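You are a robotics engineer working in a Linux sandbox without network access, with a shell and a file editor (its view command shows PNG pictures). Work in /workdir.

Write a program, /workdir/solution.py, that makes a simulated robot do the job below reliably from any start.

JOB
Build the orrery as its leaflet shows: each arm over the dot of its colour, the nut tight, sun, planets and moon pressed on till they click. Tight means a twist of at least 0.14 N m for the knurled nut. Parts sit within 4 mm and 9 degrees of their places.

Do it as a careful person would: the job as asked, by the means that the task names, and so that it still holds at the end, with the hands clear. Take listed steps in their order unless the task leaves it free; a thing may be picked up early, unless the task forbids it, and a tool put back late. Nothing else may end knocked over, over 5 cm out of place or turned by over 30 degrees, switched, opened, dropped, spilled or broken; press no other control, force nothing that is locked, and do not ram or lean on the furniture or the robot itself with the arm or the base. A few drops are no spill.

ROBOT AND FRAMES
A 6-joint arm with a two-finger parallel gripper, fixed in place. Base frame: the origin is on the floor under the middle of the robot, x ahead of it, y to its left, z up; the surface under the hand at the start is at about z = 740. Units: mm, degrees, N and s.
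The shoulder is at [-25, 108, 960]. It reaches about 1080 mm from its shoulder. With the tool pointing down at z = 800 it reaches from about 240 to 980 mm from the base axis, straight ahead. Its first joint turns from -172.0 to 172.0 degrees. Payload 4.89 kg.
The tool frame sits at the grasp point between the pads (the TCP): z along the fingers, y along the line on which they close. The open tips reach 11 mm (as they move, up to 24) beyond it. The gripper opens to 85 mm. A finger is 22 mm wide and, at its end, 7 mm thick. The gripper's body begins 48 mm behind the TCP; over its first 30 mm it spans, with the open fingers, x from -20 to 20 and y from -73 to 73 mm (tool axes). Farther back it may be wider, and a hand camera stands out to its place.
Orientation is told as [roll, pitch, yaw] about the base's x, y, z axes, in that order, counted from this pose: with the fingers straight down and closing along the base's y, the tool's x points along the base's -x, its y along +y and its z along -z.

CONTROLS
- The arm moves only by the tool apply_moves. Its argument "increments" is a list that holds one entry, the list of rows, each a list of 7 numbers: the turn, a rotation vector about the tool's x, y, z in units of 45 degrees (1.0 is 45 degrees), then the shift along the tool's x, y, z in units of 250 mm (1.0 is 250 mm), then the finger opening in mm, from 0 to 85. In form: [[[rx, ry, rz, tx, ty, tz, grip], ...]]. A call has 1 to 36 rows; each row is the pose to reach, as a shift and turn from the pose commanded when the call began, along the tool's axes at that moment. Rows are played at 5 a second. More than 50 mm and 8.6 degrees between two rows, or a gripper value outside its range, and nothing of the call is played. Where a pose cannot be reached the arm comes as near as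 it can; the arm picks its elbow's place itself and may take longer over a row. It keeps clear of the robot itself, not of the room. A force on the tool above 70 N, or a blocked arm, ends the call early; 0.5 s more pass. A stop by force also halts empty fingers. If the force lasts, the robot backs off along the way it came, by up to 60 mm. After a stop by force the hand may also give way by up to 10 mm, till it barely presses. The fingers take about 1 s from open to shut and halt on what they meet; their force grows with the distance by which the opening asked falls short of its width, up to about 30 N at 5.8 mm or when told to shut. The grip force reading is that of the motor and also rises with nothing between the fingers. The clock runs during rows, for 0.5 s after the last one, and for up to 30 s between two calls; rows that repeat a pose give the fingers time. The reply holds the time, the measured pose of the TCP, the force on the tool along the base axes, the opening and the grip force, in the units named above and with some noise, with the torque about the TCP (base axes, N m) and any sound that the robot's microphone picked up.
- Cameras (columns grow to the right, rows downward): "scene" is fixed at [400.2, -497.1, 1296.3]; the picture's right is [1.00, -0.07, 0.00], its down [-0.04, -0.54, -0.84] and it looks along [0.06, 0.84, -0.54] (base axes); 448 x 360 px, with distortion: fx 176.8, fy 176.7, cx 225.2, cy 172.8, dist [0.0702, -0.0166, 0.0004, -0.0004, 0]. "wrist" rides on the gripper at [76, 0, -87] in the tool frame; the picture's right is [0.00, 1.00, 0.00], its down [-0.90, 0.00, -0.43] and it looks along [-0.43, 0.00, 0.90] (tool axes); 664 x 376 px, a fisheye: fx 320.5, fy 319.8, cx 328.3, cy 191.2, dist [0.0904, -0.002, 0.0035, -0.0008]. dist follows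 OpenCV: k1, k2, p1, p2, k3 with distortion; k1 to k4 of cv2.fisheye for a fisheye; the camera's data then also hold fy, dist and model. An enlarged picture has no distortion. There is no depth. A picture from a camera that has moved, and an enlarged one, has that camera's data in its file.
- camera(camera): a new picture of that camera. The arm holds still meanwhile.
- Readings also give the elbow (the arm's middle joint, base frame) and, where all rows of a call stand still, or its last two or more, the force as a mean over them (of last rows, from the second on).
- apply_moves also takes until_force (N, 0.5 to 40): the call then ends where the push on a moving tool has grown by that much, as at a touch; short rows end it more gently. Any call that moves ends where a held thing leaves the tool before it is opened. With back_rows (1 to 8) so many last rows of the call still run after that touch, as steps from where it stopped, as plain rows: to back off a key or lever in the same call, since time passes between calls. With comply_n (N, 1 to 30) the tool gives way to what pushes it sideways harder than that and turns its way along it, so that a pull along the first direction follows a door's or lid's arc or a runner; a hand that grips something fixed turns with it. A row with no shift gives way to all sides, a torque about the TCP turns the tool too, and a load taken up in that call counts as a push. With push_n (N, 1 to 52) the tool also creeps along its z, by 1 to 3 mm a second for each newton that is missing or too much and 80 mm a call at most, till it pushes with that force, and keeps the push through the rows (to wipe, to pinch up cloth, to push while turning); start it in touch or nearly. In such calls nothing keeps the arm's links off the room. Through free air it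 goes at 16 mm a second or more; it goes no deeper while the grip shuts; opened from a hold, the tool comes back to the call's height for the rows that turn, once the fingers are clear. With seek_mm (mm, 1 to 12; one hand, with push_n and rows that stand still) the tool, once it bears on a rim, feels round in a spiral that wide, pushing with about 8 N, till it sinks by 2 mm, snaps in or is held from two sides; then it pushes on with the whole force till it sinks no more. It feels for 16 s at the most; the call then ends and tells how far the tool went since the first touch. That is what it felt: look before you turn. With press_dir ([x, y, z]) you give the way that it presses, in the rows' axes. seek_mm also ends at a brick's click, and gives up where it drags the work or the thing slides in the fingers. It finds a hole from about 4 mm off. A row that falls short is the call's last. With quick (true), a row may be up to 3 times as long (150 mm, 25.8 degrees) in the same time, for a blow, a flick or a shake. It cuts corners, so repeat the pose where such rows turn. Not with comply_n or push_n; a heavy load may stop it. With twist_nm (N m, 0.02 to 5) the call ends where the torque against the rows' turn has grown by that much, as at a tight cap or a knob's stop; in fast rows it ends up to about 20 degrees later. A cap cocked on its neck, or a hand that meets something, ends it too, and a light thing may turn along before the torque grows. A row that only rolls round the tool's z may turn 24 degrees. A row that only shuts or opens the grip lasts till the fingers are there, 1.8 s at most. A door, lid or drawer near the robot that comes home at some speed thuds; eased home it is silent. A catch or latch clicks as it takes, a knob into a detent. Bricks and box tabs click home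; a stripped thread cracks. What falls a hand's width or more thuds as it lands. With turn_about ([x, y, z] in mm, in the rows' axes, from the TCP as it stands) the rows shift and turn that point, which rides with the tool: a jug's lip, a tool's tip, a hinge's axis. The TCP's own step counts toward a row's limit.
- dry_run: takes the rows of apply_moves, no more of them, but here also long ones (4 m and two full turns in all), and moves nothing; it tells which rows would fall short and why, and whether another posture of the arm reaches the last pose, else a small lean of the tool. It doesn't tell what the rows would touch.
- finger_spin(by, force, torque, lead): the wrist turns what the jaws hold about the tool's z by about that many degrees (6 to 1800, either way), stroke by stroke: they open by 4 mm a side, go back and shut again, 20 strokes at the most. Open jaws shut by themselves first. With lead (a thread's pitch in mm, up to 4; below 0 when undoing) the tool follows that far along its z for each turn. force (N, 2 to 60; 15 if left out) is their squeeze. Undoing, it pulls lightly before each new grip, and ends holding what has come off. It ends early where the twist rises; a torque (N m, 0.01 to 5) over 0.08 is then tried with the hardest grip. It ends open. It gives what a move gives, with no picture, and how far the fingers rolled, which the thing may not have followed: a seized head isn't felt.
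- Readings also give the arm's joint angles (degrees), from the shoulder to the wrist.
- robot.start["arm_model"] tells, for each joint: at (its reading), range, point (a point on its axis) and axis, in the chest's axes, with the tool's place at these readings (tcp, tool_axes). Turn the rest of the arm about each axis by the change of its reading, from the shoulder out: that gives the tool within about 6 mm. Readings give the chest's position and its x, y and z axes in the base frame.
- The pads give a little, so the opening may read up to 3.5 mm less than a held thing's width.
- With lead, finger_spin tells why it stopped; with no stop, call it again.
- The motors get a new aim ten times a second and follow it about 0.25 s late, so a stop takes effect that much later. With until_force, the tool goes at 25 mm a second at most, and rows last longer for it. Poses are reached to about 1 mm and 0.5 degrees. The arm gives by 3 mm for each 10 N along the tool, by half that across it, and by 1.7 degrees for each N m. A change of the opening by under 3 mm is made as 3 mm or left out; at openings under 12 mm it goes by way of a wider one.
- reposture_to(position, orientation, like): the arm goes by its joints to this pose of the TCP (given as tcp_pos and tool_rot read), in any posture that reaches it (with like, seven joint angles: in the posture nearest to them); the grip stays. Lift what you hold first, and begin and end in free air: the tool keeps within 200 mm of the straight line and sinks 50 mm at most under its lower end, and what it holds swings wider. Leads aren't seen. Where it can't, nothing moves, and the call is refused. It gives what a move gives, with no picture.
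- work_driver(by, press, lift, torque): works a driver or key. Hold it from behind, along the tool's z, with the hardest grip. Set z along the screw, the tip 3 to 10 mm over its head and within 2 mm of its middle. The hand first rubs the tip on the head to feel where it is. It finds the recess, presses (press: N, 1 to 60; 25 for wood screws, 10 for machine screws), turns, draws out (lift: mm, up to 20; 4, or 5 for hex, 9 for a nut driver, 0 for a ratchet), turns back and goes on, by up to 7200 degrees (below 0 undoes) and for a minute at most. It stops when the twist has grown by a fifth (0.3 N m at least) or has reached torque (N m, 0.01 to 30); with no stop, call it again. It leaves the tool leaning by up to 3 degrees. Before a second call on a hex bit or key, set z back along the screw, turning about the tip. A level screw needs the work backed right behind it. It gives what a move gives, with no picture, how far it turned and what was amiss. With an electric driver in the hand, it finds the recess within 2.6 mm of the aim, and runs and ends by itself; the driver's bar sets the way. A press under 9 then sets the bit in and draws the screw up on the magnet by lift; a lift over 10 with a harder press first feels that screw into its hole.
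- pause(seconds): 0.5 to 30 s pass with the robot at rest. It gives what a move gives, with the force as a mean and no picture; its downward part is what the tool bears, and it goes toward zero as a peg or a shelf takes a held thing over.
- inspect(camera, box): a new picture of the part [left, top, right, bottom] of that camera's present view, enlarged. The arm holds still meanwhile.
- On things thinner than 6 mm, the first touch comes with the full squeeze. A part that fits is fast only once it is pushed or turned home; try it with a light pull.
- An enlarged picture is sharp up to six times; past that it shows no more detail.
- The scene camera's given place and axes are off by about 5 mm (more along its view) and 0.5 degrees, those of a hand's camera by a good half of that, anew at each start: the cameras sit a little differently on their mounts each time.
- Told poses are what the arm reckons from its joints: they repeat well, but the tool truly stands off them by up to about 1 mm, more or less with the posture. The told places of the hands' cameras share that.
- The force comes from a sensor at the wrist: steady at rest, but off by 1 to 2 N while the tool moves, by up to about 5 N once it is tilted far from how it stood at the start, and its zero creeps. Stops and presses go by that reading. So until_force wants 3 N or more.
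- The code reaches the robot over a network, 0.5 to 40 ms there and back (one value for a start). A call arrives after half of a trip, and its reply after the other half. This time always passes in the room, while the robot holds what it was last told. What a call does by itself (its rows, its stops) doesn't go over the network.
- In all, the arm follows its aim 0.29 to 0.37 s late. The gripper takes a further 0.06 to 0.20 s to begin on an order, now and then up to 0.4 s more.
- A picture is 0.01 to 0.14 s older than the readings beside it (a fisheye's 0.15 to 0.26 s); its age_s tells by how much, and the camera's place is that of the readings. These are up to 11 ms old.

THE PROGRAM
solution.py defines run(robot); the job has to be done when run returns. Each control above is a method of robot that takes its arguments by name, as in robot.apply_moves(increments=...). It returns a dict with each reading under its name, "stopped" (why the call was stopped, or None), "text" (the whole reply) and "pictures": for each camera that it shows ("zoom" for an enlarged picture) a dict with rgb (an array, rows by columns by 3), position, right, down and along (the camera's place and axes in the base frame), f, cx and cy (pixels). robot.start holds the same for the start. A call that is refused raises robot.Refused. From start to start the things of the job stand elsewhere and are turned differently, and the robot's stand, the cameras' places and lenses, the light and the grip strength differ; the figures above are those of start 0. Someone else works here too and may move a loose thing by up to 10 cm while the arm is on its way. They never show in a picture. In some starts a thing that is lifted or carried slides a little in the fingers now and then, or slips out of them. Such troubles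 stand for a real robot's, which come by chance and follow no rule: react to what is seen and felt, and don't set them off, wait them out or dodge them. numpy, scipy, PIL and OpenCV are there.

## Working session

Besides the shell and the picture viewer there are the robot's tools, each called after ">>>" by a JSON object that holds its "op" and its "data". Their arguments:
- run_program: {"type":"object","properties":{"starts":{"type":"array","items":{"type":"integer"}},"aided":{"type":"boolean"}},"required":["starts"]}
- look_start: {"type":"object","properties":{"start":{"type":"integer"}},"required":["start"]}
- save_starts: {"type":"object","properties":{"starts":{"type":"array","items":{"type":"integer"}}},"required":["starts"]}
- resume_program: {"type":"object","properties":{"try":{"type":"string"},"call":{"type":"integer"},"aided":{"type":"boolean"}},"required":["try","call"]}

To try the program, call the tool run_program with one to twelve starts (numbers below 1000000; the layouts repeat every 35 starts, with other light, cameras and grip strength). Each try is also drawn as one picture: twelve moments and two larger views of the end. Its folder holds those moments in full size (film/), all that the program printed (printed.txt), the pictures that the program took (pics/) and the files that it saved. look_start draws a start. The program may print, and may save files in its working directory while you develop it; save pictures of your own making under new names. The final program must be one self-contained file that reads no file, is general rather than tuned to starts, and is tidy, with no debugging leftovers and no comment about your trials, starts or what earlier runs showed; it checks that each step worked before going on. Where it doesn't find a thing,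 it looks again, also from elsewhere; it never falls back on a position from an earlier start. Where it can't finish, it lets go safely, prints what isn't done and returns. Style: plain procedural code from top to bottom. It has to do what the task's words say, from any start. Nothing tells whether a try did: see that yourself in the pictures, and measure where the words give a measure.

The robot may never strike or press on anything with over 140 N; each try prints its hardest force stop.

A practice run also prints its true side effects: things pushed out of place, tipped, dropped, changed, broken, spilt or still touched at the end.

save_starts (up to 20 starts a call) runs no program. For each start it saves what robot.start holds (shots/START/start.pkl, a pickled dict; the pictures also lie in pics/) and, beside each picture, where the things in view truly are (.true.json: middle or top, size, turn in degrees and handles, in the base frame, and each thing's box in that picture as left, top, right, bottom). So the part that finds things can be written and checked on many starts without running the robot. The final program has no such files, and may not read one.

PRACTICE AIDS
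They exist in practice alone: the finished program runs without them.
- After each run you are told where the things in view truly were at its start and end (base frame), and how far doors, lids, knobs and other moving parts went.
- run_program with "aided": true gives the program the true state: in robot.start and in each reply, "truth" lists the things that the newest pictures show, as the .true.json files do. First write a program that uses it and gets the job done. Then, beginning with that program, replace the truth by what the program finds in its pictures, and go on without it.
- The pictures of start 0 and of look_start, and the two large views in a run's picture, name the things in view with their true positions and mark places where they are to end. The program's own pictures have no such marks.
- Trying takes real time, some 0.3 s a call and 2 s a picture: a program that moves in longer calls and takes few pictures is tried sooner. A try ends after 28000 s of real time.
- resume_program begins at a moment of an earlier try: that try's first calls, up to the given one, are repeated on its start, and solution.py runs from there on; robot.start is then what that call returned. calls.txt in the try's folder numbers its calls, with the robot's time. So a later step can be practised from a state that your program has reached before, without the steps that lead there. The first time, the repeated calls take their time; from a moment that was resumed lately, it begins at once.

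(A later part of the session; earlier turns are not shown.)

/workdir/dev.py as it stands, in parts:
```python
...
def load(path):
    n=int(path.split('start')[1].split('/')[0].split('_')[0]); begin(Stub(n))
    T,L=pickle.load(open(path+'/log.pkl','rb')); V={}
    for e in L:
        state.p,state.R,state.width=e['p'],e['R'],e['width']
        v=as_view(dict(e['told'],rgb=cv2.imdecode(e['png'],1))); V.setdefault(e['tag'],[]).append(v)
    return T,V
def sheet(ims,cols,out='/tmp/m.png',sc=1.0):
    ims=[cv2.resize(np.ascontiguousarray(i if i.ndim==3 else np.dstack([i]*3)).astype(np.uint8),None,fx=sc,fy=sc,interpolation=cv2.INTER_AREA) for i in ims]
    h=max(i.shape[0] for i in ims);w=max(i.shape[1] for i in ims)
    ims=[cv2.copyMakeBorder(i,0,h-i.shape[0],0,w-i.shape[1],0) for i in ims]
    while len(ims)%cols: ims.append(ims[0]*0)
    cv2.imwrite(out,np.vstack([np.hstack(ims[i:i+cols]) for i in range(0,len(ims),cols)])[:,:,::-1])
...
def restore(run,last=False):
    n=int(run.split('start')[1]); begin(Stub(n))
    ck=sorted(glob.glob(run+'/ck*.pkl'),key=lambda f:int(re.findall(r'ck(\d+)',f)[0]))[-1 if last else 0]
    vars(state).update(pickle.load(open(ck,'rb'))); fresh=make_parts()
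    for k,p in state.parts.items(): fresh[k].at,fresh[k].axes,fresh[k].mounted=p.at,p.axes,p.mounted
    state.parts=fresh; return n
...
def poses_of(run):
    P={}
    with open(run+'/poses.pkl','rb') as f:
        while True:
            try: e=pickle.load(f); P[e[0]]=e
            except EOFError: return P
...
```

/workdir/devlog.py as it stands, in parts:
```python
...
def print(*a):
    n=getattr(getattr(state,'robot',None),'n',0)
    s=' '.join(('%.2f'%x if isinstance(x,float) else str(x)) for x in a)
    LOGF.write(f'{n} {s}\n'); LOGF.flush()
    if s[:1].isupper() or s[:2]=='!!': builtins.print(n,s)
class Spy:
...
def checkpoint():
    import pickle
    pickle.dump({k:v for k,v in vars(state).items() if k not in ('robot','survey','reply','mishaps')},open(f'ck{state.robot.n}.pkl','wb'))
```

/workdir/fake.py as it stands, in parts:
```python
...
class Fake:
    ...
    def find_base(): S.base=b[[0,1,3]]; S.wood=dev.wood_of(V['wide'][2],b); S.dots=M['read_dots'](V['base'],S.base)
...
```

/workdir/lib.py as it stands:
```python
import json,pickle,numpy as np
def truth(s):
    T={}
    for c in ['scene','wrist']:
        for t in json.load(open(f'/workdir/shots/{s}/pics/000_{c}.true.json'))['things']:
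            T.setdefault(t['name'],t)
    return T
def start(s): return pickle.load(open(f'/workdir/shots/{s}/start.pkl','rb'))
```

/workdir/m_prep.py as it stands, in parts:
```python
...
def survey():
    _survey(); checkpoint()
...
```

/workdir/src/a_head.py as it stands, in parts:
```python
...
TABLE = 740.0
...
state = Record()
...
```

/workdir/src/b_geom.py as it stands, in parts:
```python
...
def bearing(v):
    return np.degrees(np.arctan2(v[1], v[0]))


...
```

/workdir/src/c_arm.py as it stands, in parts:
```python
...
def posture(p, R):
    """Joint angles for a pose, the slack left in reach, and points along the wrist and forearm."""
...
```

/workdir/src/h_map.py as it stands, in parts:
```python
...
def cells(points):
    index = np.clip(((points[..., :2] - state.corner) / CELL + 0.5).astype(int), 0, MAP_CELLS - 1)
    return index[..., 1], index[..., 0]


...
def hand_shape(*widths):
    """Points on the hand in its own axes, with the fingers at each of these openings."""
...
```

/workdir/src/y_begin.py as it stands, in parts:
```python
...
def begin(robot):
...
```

```bash
cd /workdir && grep -n -i 'look for black\|survey black planet\|not to be seen\|short\|see black planet 0.[6-9]' runs/056_start126/log.txt | cut -d: -f2 | head -70; ls runs/056_start126; cat shots/21/pics/*scene.true.json 2>/dev/null | head -c 200; ls shots | head -50
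```

```text
44 survey black planet [ 981.5 -190.6  757.3]
170 look for black planet [ 981.5 -190.6  757.3]
182 look for black planet [ 997.5 -198.6  757.3]
187 look for black planet [ 892.5 -101.6  746.3]
191 look for black planet [ 981.5 -190.6  757.3]
195 look for black planet [1113.5 -154.6  746.3]
200 look for black planet [1099.5 -156.6  769.3]
204 look for black planet [ 349.5 -104.6  757.3]
209 look for black planet [1039.5 -276.6  757.3]
245 survey black planet [1089.5 -180.6  769.3]
246 look for black planet [1089.5 -180.6  769.3]
250 look for black planet [ 981.5 -188.6  757.3]
254 look for black planet [1071.5 -178.6  746.3]
260 look for black planet [1059.5 -174.6  769.3]
264 look for black planet [731.5 783.4 757.3]
268 look for black planet [893.5 -98.6 746.3]
273 Black planet
412 survey black planet [483.5 747.4 757.3]
413 look for black planet [483.5 747.4 757.3]
415 short [-0.5 -1.   1.4]
418 look for black planet [ 337.5 -120.6  746.3]
424 look for black planet [375.5 -34.6 769.3]
428 look for black planet [621.5 293.4 769.3]
432 look for black planet [1057.5 -178.6  769.3]
436 see black planet 0.60 [1024.  -160.6  795.5] 55.28
436 look for black planet [1024.  -160.6  795.5]
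448 look for black planet [ 997.  -198.6  757.3]
452 look for black planet [1099.  -330.6  757.3]
489 survey black planet [ 981.5 -190.6  757.3]
490 look for black planet [ 981.5 -190.6  757.3]
494 look for black planet [1113.5 -156.6  746.3]
499 look for black planet [1099.5 -158.6  769.3]
503 look for black planet [ 351.5 -100.6  757.3]
507 look for black planet [1045.5 -280.6  746.3]
512 look for black planet [379.5 -10.6 769.3]
516 Black planet
547 survey black planet [1069.5 -180.6  746.3]
548 look for black planet [1069.5 -180.6  746.3]
554 look for black planet [ 981.5 -188.6  757.3]
558 look for black planet [891.5 -98.6 746.3]
562 look for black planet [1067.5 -164.6  746.3]
566 look for black planet [739.5 783.4 746.3]
570 look for black planet [723.5 783.4 769.3]
574 Black planet
605 survey black planet [503.5 783.4 769.3]
606 look for black planet [503.5 783.4 769.3]
611 look for black planet [ 343.5 -120.6  769.3]
616 look for black planet [619.5 295.4 769.3]
620 look for black planet [1055.5 -180.6  769.3]
624 look for black planet [723.5 783.4 769.3]
628 look for black planet [971.5 549.4 746.3]
634 Black planet
665 survey black planet [ 981.5 -190.6  757.3]
666 look for black planet [ 981.5 -190.6  757.3]
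670 look for black planet [1113.5 -158.6  746.3]
675 look for black planet [1099.5 -158.6  769.3]
679 look for black planet [1077.5 -170.6  746.3]
683 look for black planet [959.5 137.4 757.3]
687 see black planet 0.84 [957.3 137.  758.1] 82.52
696 look for black planet [577.8  24.7 746. ]
700 see black planet 0.69 [577.8  24.9 745.5] 83.11
710 look for black planet [577.8  25.5 756.1]
714 see black planet 0.84 [577.   24.6 755.6] 0.00
calls.txt
ck246.pkl
ck413.pkl
ck45.pkl
ck490.pkl
ck548.pkl
ck606.pkl
ck666.pkl
film
film.png
log.txt
moves.pkl
n0051_sun.jpg
n0064_sun.jpg
n0071_held.jpg
n0078_sun.jpg
n0082_purple_planet.jpg
n0086_orange_planet.jpg
n0099_orange_planet.jpg
n0106_held.jpg
n0113_orange_planet.jpg
n0119_red_planet.jpg
n0123_blue_planet.jpg
n0128_moon.jpg
n0141_moon.jpg
n0148_held.jpg
n0156_green_planet.jpg
n0163_held.jpg
n0170_green_planet.jpg
n0174_black_planet.jpg
n0174_black_planet_not_there.jpg
n0187_black_planet.jpg
n0187_black_planet_not_there.jpg
n0191_black_planet.jpg
n0191_black_planet_not_there.jpg
n0195_black_planet.jpg
n0195_black_planet_not_there.jpg
n0200_black_planet.jpg
n0200_black_planet_not_there.jpg
n0204_black_planet.jpg
n0204_black_planet_not_there.jpg
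n0209_black_planet_not_there.jpg
n0213_black_planet.jpg
n0213_black_planet_not_there.jpg
n0250_black_planet.jpg
n0250_black_planet_not_there.jpg
n0254_black_planet.jpg
n0254_black_planet_not_there.jpg
n0260_black_planet.jpg
n0260_black_planet_not_there.jpg
n0264_black_planet.jpg
n0264_black_planet_not_there.jpg
n0268_black_planet_not_there.jpg
n0273_black_planet.jpg
n0273_black_planet_not_there.jpg
n0278_red_planet.jpg
n0291_red_planet.jpg
n0298_held.jpg
n0305_red_planet.jpg
n0309_blue_planet.jpg
n0322_blue_planet.jpg
n0336_blue_planet.jpg
n0343_held.jpg
n0350_blue_planet.jpg
n0354_moon.jpg
n0367_moon.jpg
n0374_held.jpg
n0381_moon.jpg
n0418_black_planet.jpg
n0418_black_planet_not_there.jpg
n0424_black_planet.jpg
n0424_black_planet_not_there.jpg
n0428_black_planet.jpg
n0428_black_planet_not_there.jpg
n0432_black_planet.jpg
n0432_black_planet_not_there.jpg
n0436_black_planet.jpg
n0440_black_planet.jpg
n0440_black_planet_not_there.jpg
n0452_black_planet.jpg
n0452_black_planet_not_there.jpg
n0457_black_planet_not_there.jpg
n0494_black_planet.jpg
n0494_black_planet_not_there.jpg
n0499_black_planet.jpg
n0499_black_planet_not_there.jpg
n0503_black_planet.jpg
n0503_black_planet_not_there.jpg
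n0507_black_planet_not_there.jpg
n0512_black_planet.jpg
n0512_black_planet_not_there.jpg
n0516_black_planet_not_there.jpg
n0554_black_planet.jpg
n0554_black_planet_not_there.jpg
n0558_black_planet.jpg
n0558_black_planet_not_there.jpg
n0562_black_planet.jpg
n0562_black_planet_not_there.jpg
n0566_black_planet.jpg
n0566_black_planet_not_there.jpg
n0570_black_planet_not_there.jpg
n0574_black_planet.jpg
n0574_black_planet_not_there.jpg
n0611_black_planet.jpg
n0611_black_planet_not_there.jpg
n0616_black_planet.jpg
n0616_black_planet_not_there.jpg
n0620_black_planet.jpg
n0620_black_planet_not_there.jpg
n0624_black_planet.jpg
n0624_black_planet_not_there.jpg
n0628_black_planet.jpg
n0628_black_planet_not_there.jpg
n0634_black_planet_not_there.jpg
n0670_black_planet.jpg
n0670_black_planet_not_there.jpg
n0675_black_planet.jpg
n0675_black_planet_not_there.jpg
n0679_black_planet.jpg
n0679_black_planet_not_there.jpg
n0683_black_planet.jpg
n0683_black_planet_not_there.jpg
n0687_black_planet.jpg
n0700_black_planet.jpg
n0707_held.jpg
n0714_black_planet.jpg
n0718_green_planet.jpg
n0722_moon.jpg
n0726_blue_planet.jpg
n0730_red_planet.jpg
n0735_orange_planet.jpg
n0741_purple_planet.jpg
n0746_sun.jpg
pics
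poses.pkl
printed.txt
solution.py
{"time_s": 0.0, "things": [{"name": "orrery base", "centre": [721.0, 205.0, 812.0], "size": [156.0, 156.0, 145.0], "yaw": -45.0, "tilt": 0, "foot_top_z": [740.0, 885.0], "box": [206, 143, 244, 185]}, 0
1
10
11
12
13
14
15
16
17
18
19
2
20
21
22
23
24
25
26
27
28
29
3
30
31
32
33
34
4
5
6
7
73
8
9
```

View /workdir/runs/056_start126/film.png

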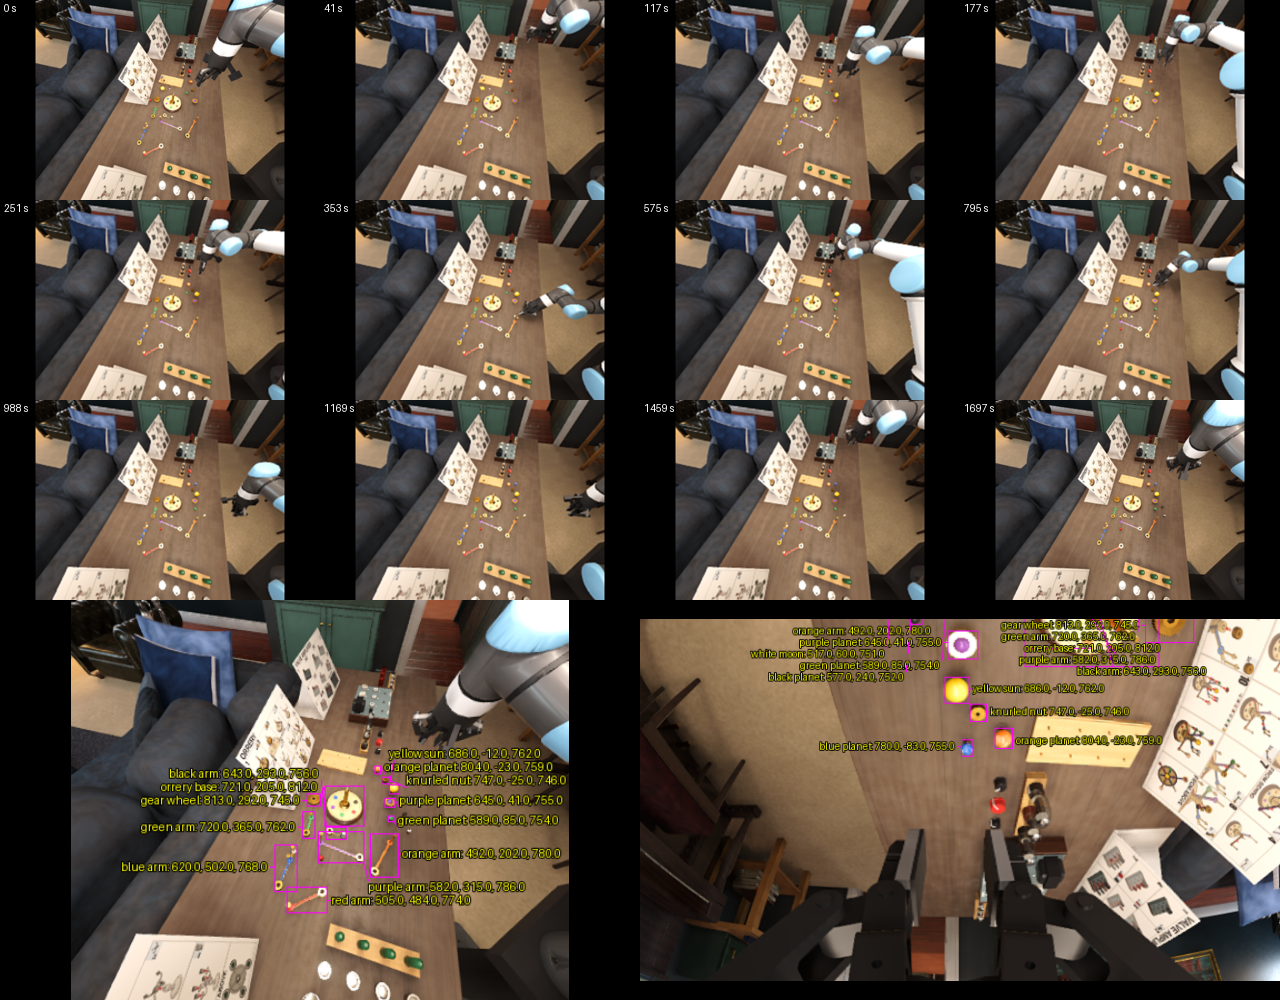

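```bash
cd /workdir && sed -n '378,430p' runs/056_start126/calls.txt | tr '\n' ';' ; echo; sed -n '/^412 survey sun/,/^424/p' runs/056_start126/log.txt; cat > t_leaf.py <<'E'
import dev; from dev import *
run='runs/056_start126'; restore(run); state.flight,state.barred=[],[]
P=poses_of(run); print(len(P[413]), )
for c in range(410,424):
    e=P[c]; print(c,e[1],'yaw %.0f'%(bearing(e[2][:,1])-90),e[3:])
ims=[]
for ck in (45,413,490):
    d=pickle.load(open(f'{run}/ck{ck}.pkl','rb'))
    h=np.clip((d['clutter']-TABLE)/300,0,1)
    im=cv2.applyColorMap((h*255).astype(np.uint8),cv2.COLORMAP_JET)[:,:,::-1].copy()
    im[d['clutter']==0]=0; im[d['table']]=(70,70,70)
    if ck==413:
        for c in (415,417):
            e=P[c]; pts=e[1]+hand_shape(round(e[3]))@e[2].T
            r,cc=cells(pts); im[r,cc]=(255,255,255)
            ch=posture(e[1],e[2]).chain; print(ch)
            r,cc=cells(np.linspace(ch[:-1],ch[1:],200)); im[r,cc]=(255,0,255)
    ims.append(im)
sheet(ims,3,sc=0.8)
E
python3 t_leaf.py
```

```text
378 904.5 s apply_moves;379 904.5 s inspect;380 908.1 s apply_moves;381 908.1 s inspect;382 913.0 s apply_moves;383 916.1 s apply_moves;384 916.1 s camera;385 916.1 s inspect;386 918.2 s apply_moves;387 918.3 s camera;388 918.3 s inspect;389 920.4 s apply_moves;390 920.5 s camera;391 920.5 s inspect;392 922.6 s apply_moves;393 922.6 s camera;394 922.7 s inspect;395 924.8 s apply_moves;396 924.8 s camera;397 924.9 s inspect;398 930.6 s apply_moves;399 930.6 s camera;400 930.7 s inspect;401 932.8 s apply_moves;402 932.8 s camera;403 932.8 s inspect;404 934.9 s apply_moves;405 935.0 s camera;406 935.0 s inspect;407 937.1 s apply_moves;408 937.2 s camera;409 937.2 s inspect;410 939.3 s apply_moves;411 939.3 s camera;412 939.4 s inspect;413 964.2 s apply_moves;414 970.4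 s apply_moves;415 971.8 s apply_moves;416 971.9 s inspect;417 976.2 s apply_moves;418 976.2 s inspect;419 988.1 s apply_moves;420 990.0 s apply_moves;421 990.1 s inspect;422 998.0 s apply_moves;423 999.3 s apply_moves;424 999.4 s inspect;425 1005.6 s apply_moves;426 1005.6 s inspect;427 1012.8 s apply_moves;428 1012.8 s inspect;429 1018.8 s apply_moves;430 1018.9 s inspect;
412 survey sun [685.5 -10.6 767.2]
413 look for black planet [483.5 747.4 757.3]
413 approach [466.1 750.  938.8] yaw -7 lean 10
415 short [-0.5 -1.   1.4]
416 approach [503.8 672.1 996.2] yaw -255 lean 0
418 see black planet 0.25 [504.3 744.2 746.2] 86.89
418 see black planet 0.20 [472.4 747.6 769.4] 0.00
418 see black planet not there [483.5 747.4 757.3]
418 look for black planet [ 337.5 -120.6  746.3]
418 approach [414.  -91.  908.4] yaw -159 lean -12
421 approach [ 365.6 -193.3  985.2] yaw -249 lean 0
424 see black planet 0.10 [345.6 -68.6 761.3] 42.37Traceback (most recent call last):
  File "/workdir/t_leaf.py", line 3, in <module>
    P=poses_of(run); print(len(P[413]), )
                               ~^^^^^
KeyError: 413
```

View /tmp/m.png

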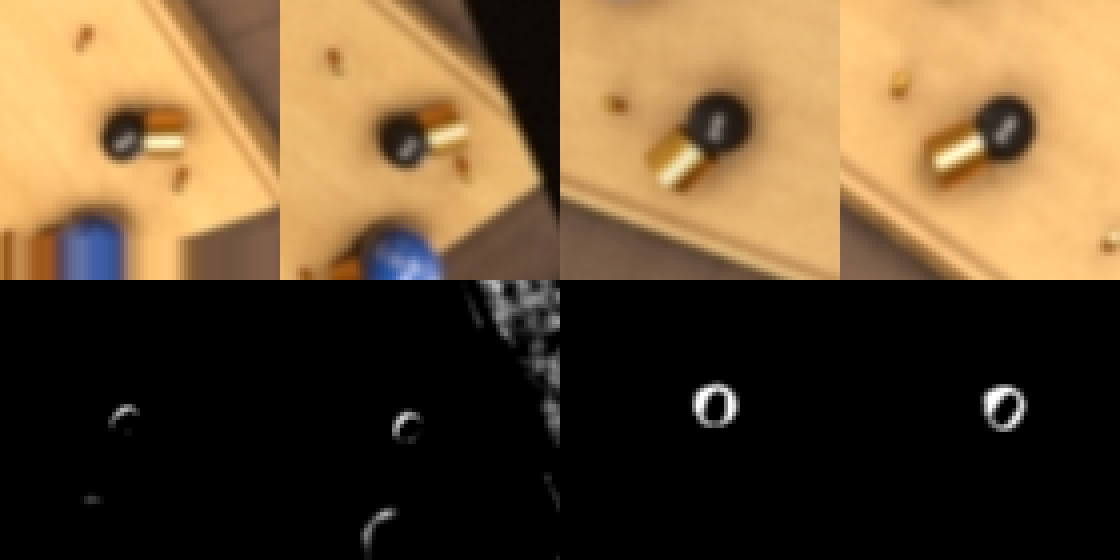

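```bash
cd /workdir && cat > t_leaf.py <<'E'
import dev; from dev import *
run='runs/056_start126'; restore(run); state.flight,state.barred=[],[]
P=poses_of(run)
ims=[]
for ck in (45,413,490):
    d=pickle.load(open(f'{run}/ck{ck}.pkl','rb'))
    h=np.clip((d['clutter']-TABLE)/300,0,1)
    im=cv2.applyColorMap((h*255).astype(np.uint8),cv2.COLORMAP_JET)[:,:,::-1].copy()
    im[d['clutter']==0]=0; im[d['table']]=(70,70,70)
    if ck==413:
        for c in (416,418):
            e=P[c]; print(e[1]); pts=e[1]+hand_shape(round(e[3]))@e[2].T
            r,cc=cells(pts[::4]); im[r,cc]=(255,255,255)
            ch=posture(e[1],e[2]).chain; print(ch)
            r,cc=cells(np.linspace(ch[:-1],ch[1:],200)); im[r,cc]=(255,0,255)
    ims.append(im)
sheet(ims,3,sc=0.8)
T=json.load(open(glob.glob('shots/21/pics/*scene.true.json')[0]))
for t in T['things']: print(t['name'],t.get('centre'),t.get('size'),t.get('yaw'))
E
python3 t_leaf.py
```

```text
[465.6 749.  940.2]
[[ 507.81  744.59 1178.41]
 [ 443.96  668.21 1188.31]
 [ 541.41  586.74 1188.31]
 [ 290.13  286.16 1174.45]]
[504.4 671.9 996.7]
[[ 504.51  671.49 1238.66]
 [ 436.17  598.42 1238.57]
 [ 528.94  511.66 1238.57]
 [ 261.53  225.72 1258.78]]
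orrery base [721.0, 205.0, 812.0] [156.0, 156.0, 145.0] -45.0
gear wheel [813.0, 292.0, 745.0] [54.0, 54.0, 10.0] -136.0
purple arm [582.0, 315.0, 786.0] [166.0, 26.0, 92.0] 38.0
orange arm [492.0, 202.0, 780.0] [146.0, 26.0, 80.0] -65.0
red arm [505.0, 484.0, 774.0] [126.0, 26.0, 68.0] 83.0
blue arm [620.0, 502.0, 768.0] [136.0, 26.0, 56.0] -49.0
green arm [720.0, 365.0, 762.0] [92.0, 26.0, 43.0] -44.0
black arm [643.0, 293.0, 756.0] [76.0, 26.0, 31.0] -139.0
purple planet [645.0, 41.0, 755.0] [40.0, 39.0, 31.0] -36.0
orange planet [827.0, -65.0, 753.0] [30.0, 29.0, 39.0] -75.0
red planet [835.0, 342.0, 749.0] [16.0, 15.0, 25.0] 157.0
white moon [861.0, 136.0, 746.0] [12.0, 11.0, 21.0] -136.0
green planet [746.0, 35.0, 748.0] [20.0, 19.0, 29.0] -158.0
knurled nut [747.0, -25.0, 746.0] [27.0, 27.0, 12.0] 53.0
yellow sun [889.0, 197.0, 756.0] [36.0, 34.0, 45.0] -81.0
small black knob [899.0, -105.0, 750.0] [25.0, 24.0, 20.0] -5.0
```

View /tmp/m.png

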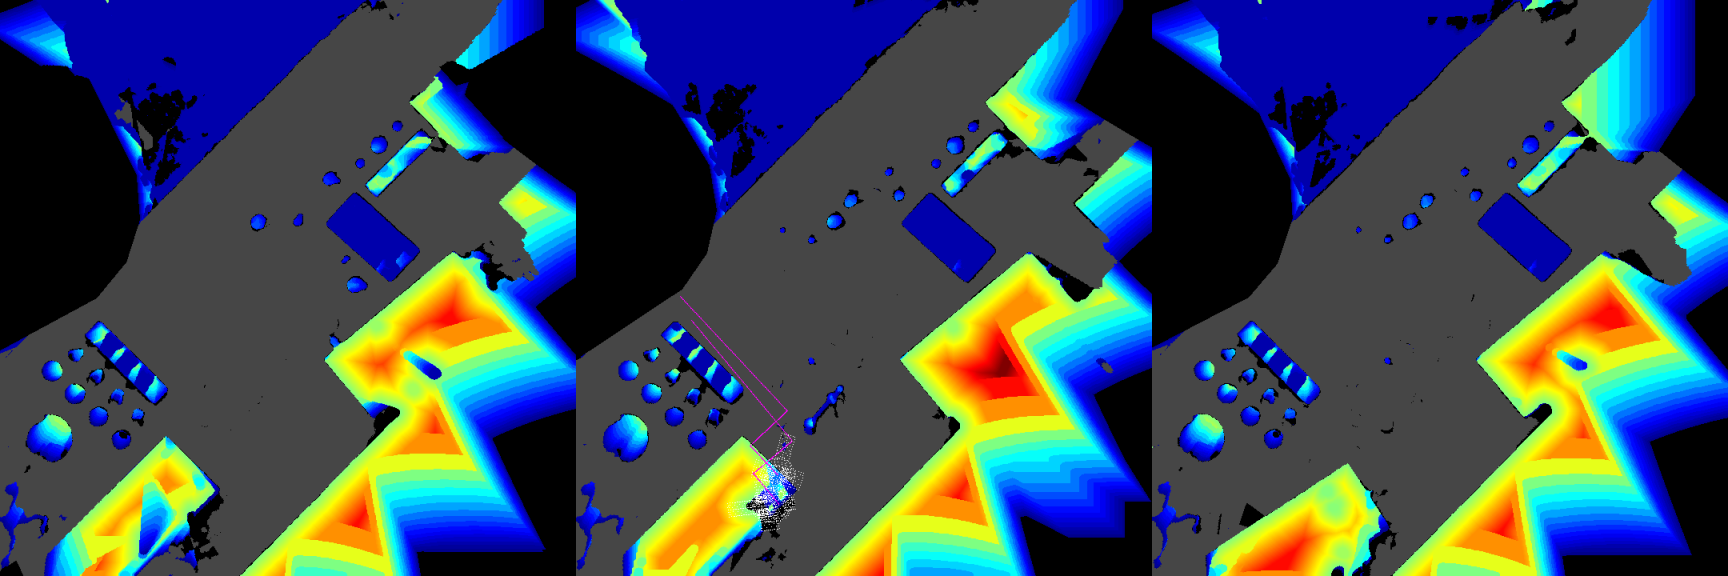

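```bash
cd /workdir && ls m_*.py; cat build.py; cat main.py; cat > m_surv.py <<'E'
def run(robot):
    begin(Spy(robot))
    find_base()
    survey()
    checkpoint()
E
python3 build.py m_surv.py; python3 - <<'E'
import json,glob
for n in range(35):
    T={}
    for f in glob.glob(f'shots/{n}/pics/*.true.json'):
        for t in json.load(open(f))['things']: T[t['name']]=t
    b=T.get('black planet'); m=T.get('white moon')
    print(n, b and (b['centre'],b['tilt']), m and m['centre'][2], end=' | ')
E
df -h /workdir | tail -1
```

```text
m_back.py
m_drop.py
m_inject.py
m_inject2.py
m_pin.py
m_prep.py
m_self.py
"""build.py [final|main.py]: src/[a-y]_*.py (+ devlog) + main.py -> solution.py"""
import sys,glob
final=sys.argv[1:]==['final']
s=''.join(open(f).read() for f in sorted(glob.glob('src/[a-y]_*.py')))
if not final: s+=open('devlog.py').read()
s+=open(sys.argv[1] if sys.argv[1:] and not final else 'main.py').read()
if final: s=''.join(l for l in s.splitlines(True) if not l.rstrip().endswith('#dbg'))
open('solution.py','w').write(s)
def run(robot):
    robot = Spy(robot) #dbg
    begin(robot)
    for stage in (build, rise_to_survey):
        try:
            stage()
        except state.mishaps as trouble:
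            print(f"Stopped: {trouble}.")
    missing = [name for name, part in state.parts.items() if not part.mounted]
    print("Not mounted: " + ", ".join(missing) + "." if missing else "The orrery is built.")
0 ([774.0, -30.0, 746.0], 85) None | 1 ([992.0, 121.0, 746.0], 85) None | 2 None None | 3 ([720.0, 366.0, 746.0], 85) 746.0 | 4 ([833.0, 209.0, 746.0], 85) 746.0 | 5 None 746.0 | 6 ([567.0, 268.0, 746.0], 85) 746.0 | 7 ([534.0, 647.0, 746.0], 85) 746.0 | 8 None None | 9 ([802.0, 254.0, 746.0], 85) 758.0 | 10 None 751.0 | 11 ([692.0, -489.0, 746.0], 85) 746.0 | 12 ([847.0, -97.0, 746.0], 85) 746.0 | 13 ([880.0, 384.0, 746.0], 85) 746.0 | 14 ([948.0, 172.0, 746.0], 85) 746.0 | 15 None None | 16 ([987.0, 234.0, 746.0], 85) None | 17 ([975.0, 269.0, 746.0], 85) None | 18 ([820.0, 219.0, 746.0], 85) 746.0 | 19 None 746.0 | 20 ([735.0, 109.0, 746.0], 87) 746.0 | 21 None 746.0 | 22 ([375.0, 484.0, 746.0], 85) 746.0 | 23 ([815.0, 345.0, 746.0], 85) None | 24 ([997.0, 68.0, 752.0], 0) 746.0 | 25 ([993.0, 199.0, 746.0], 85) 746.0 | 26 ([720.0, 245.0, 746.0], 85) 746.0 | 27 None None | 28 ([667.0, 131.0, 746.0], 85) 746.0 | 29 ([881.0, 255.0, 746.0], 85) 746.0 | 30 None 746.0 | 31 ([514.0, 277.0, 746.0], 85) 746.0 | 32 ([830.0, 283.0, 746.0], 85) 746.0 | 33 ([908.0, 278.0, 746.0], 85) 746.0 | 34 ([743.0, -117.0, 746.0], 85) 746.0 | /dev/vda        252G  3.0G   79G   4% /
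```

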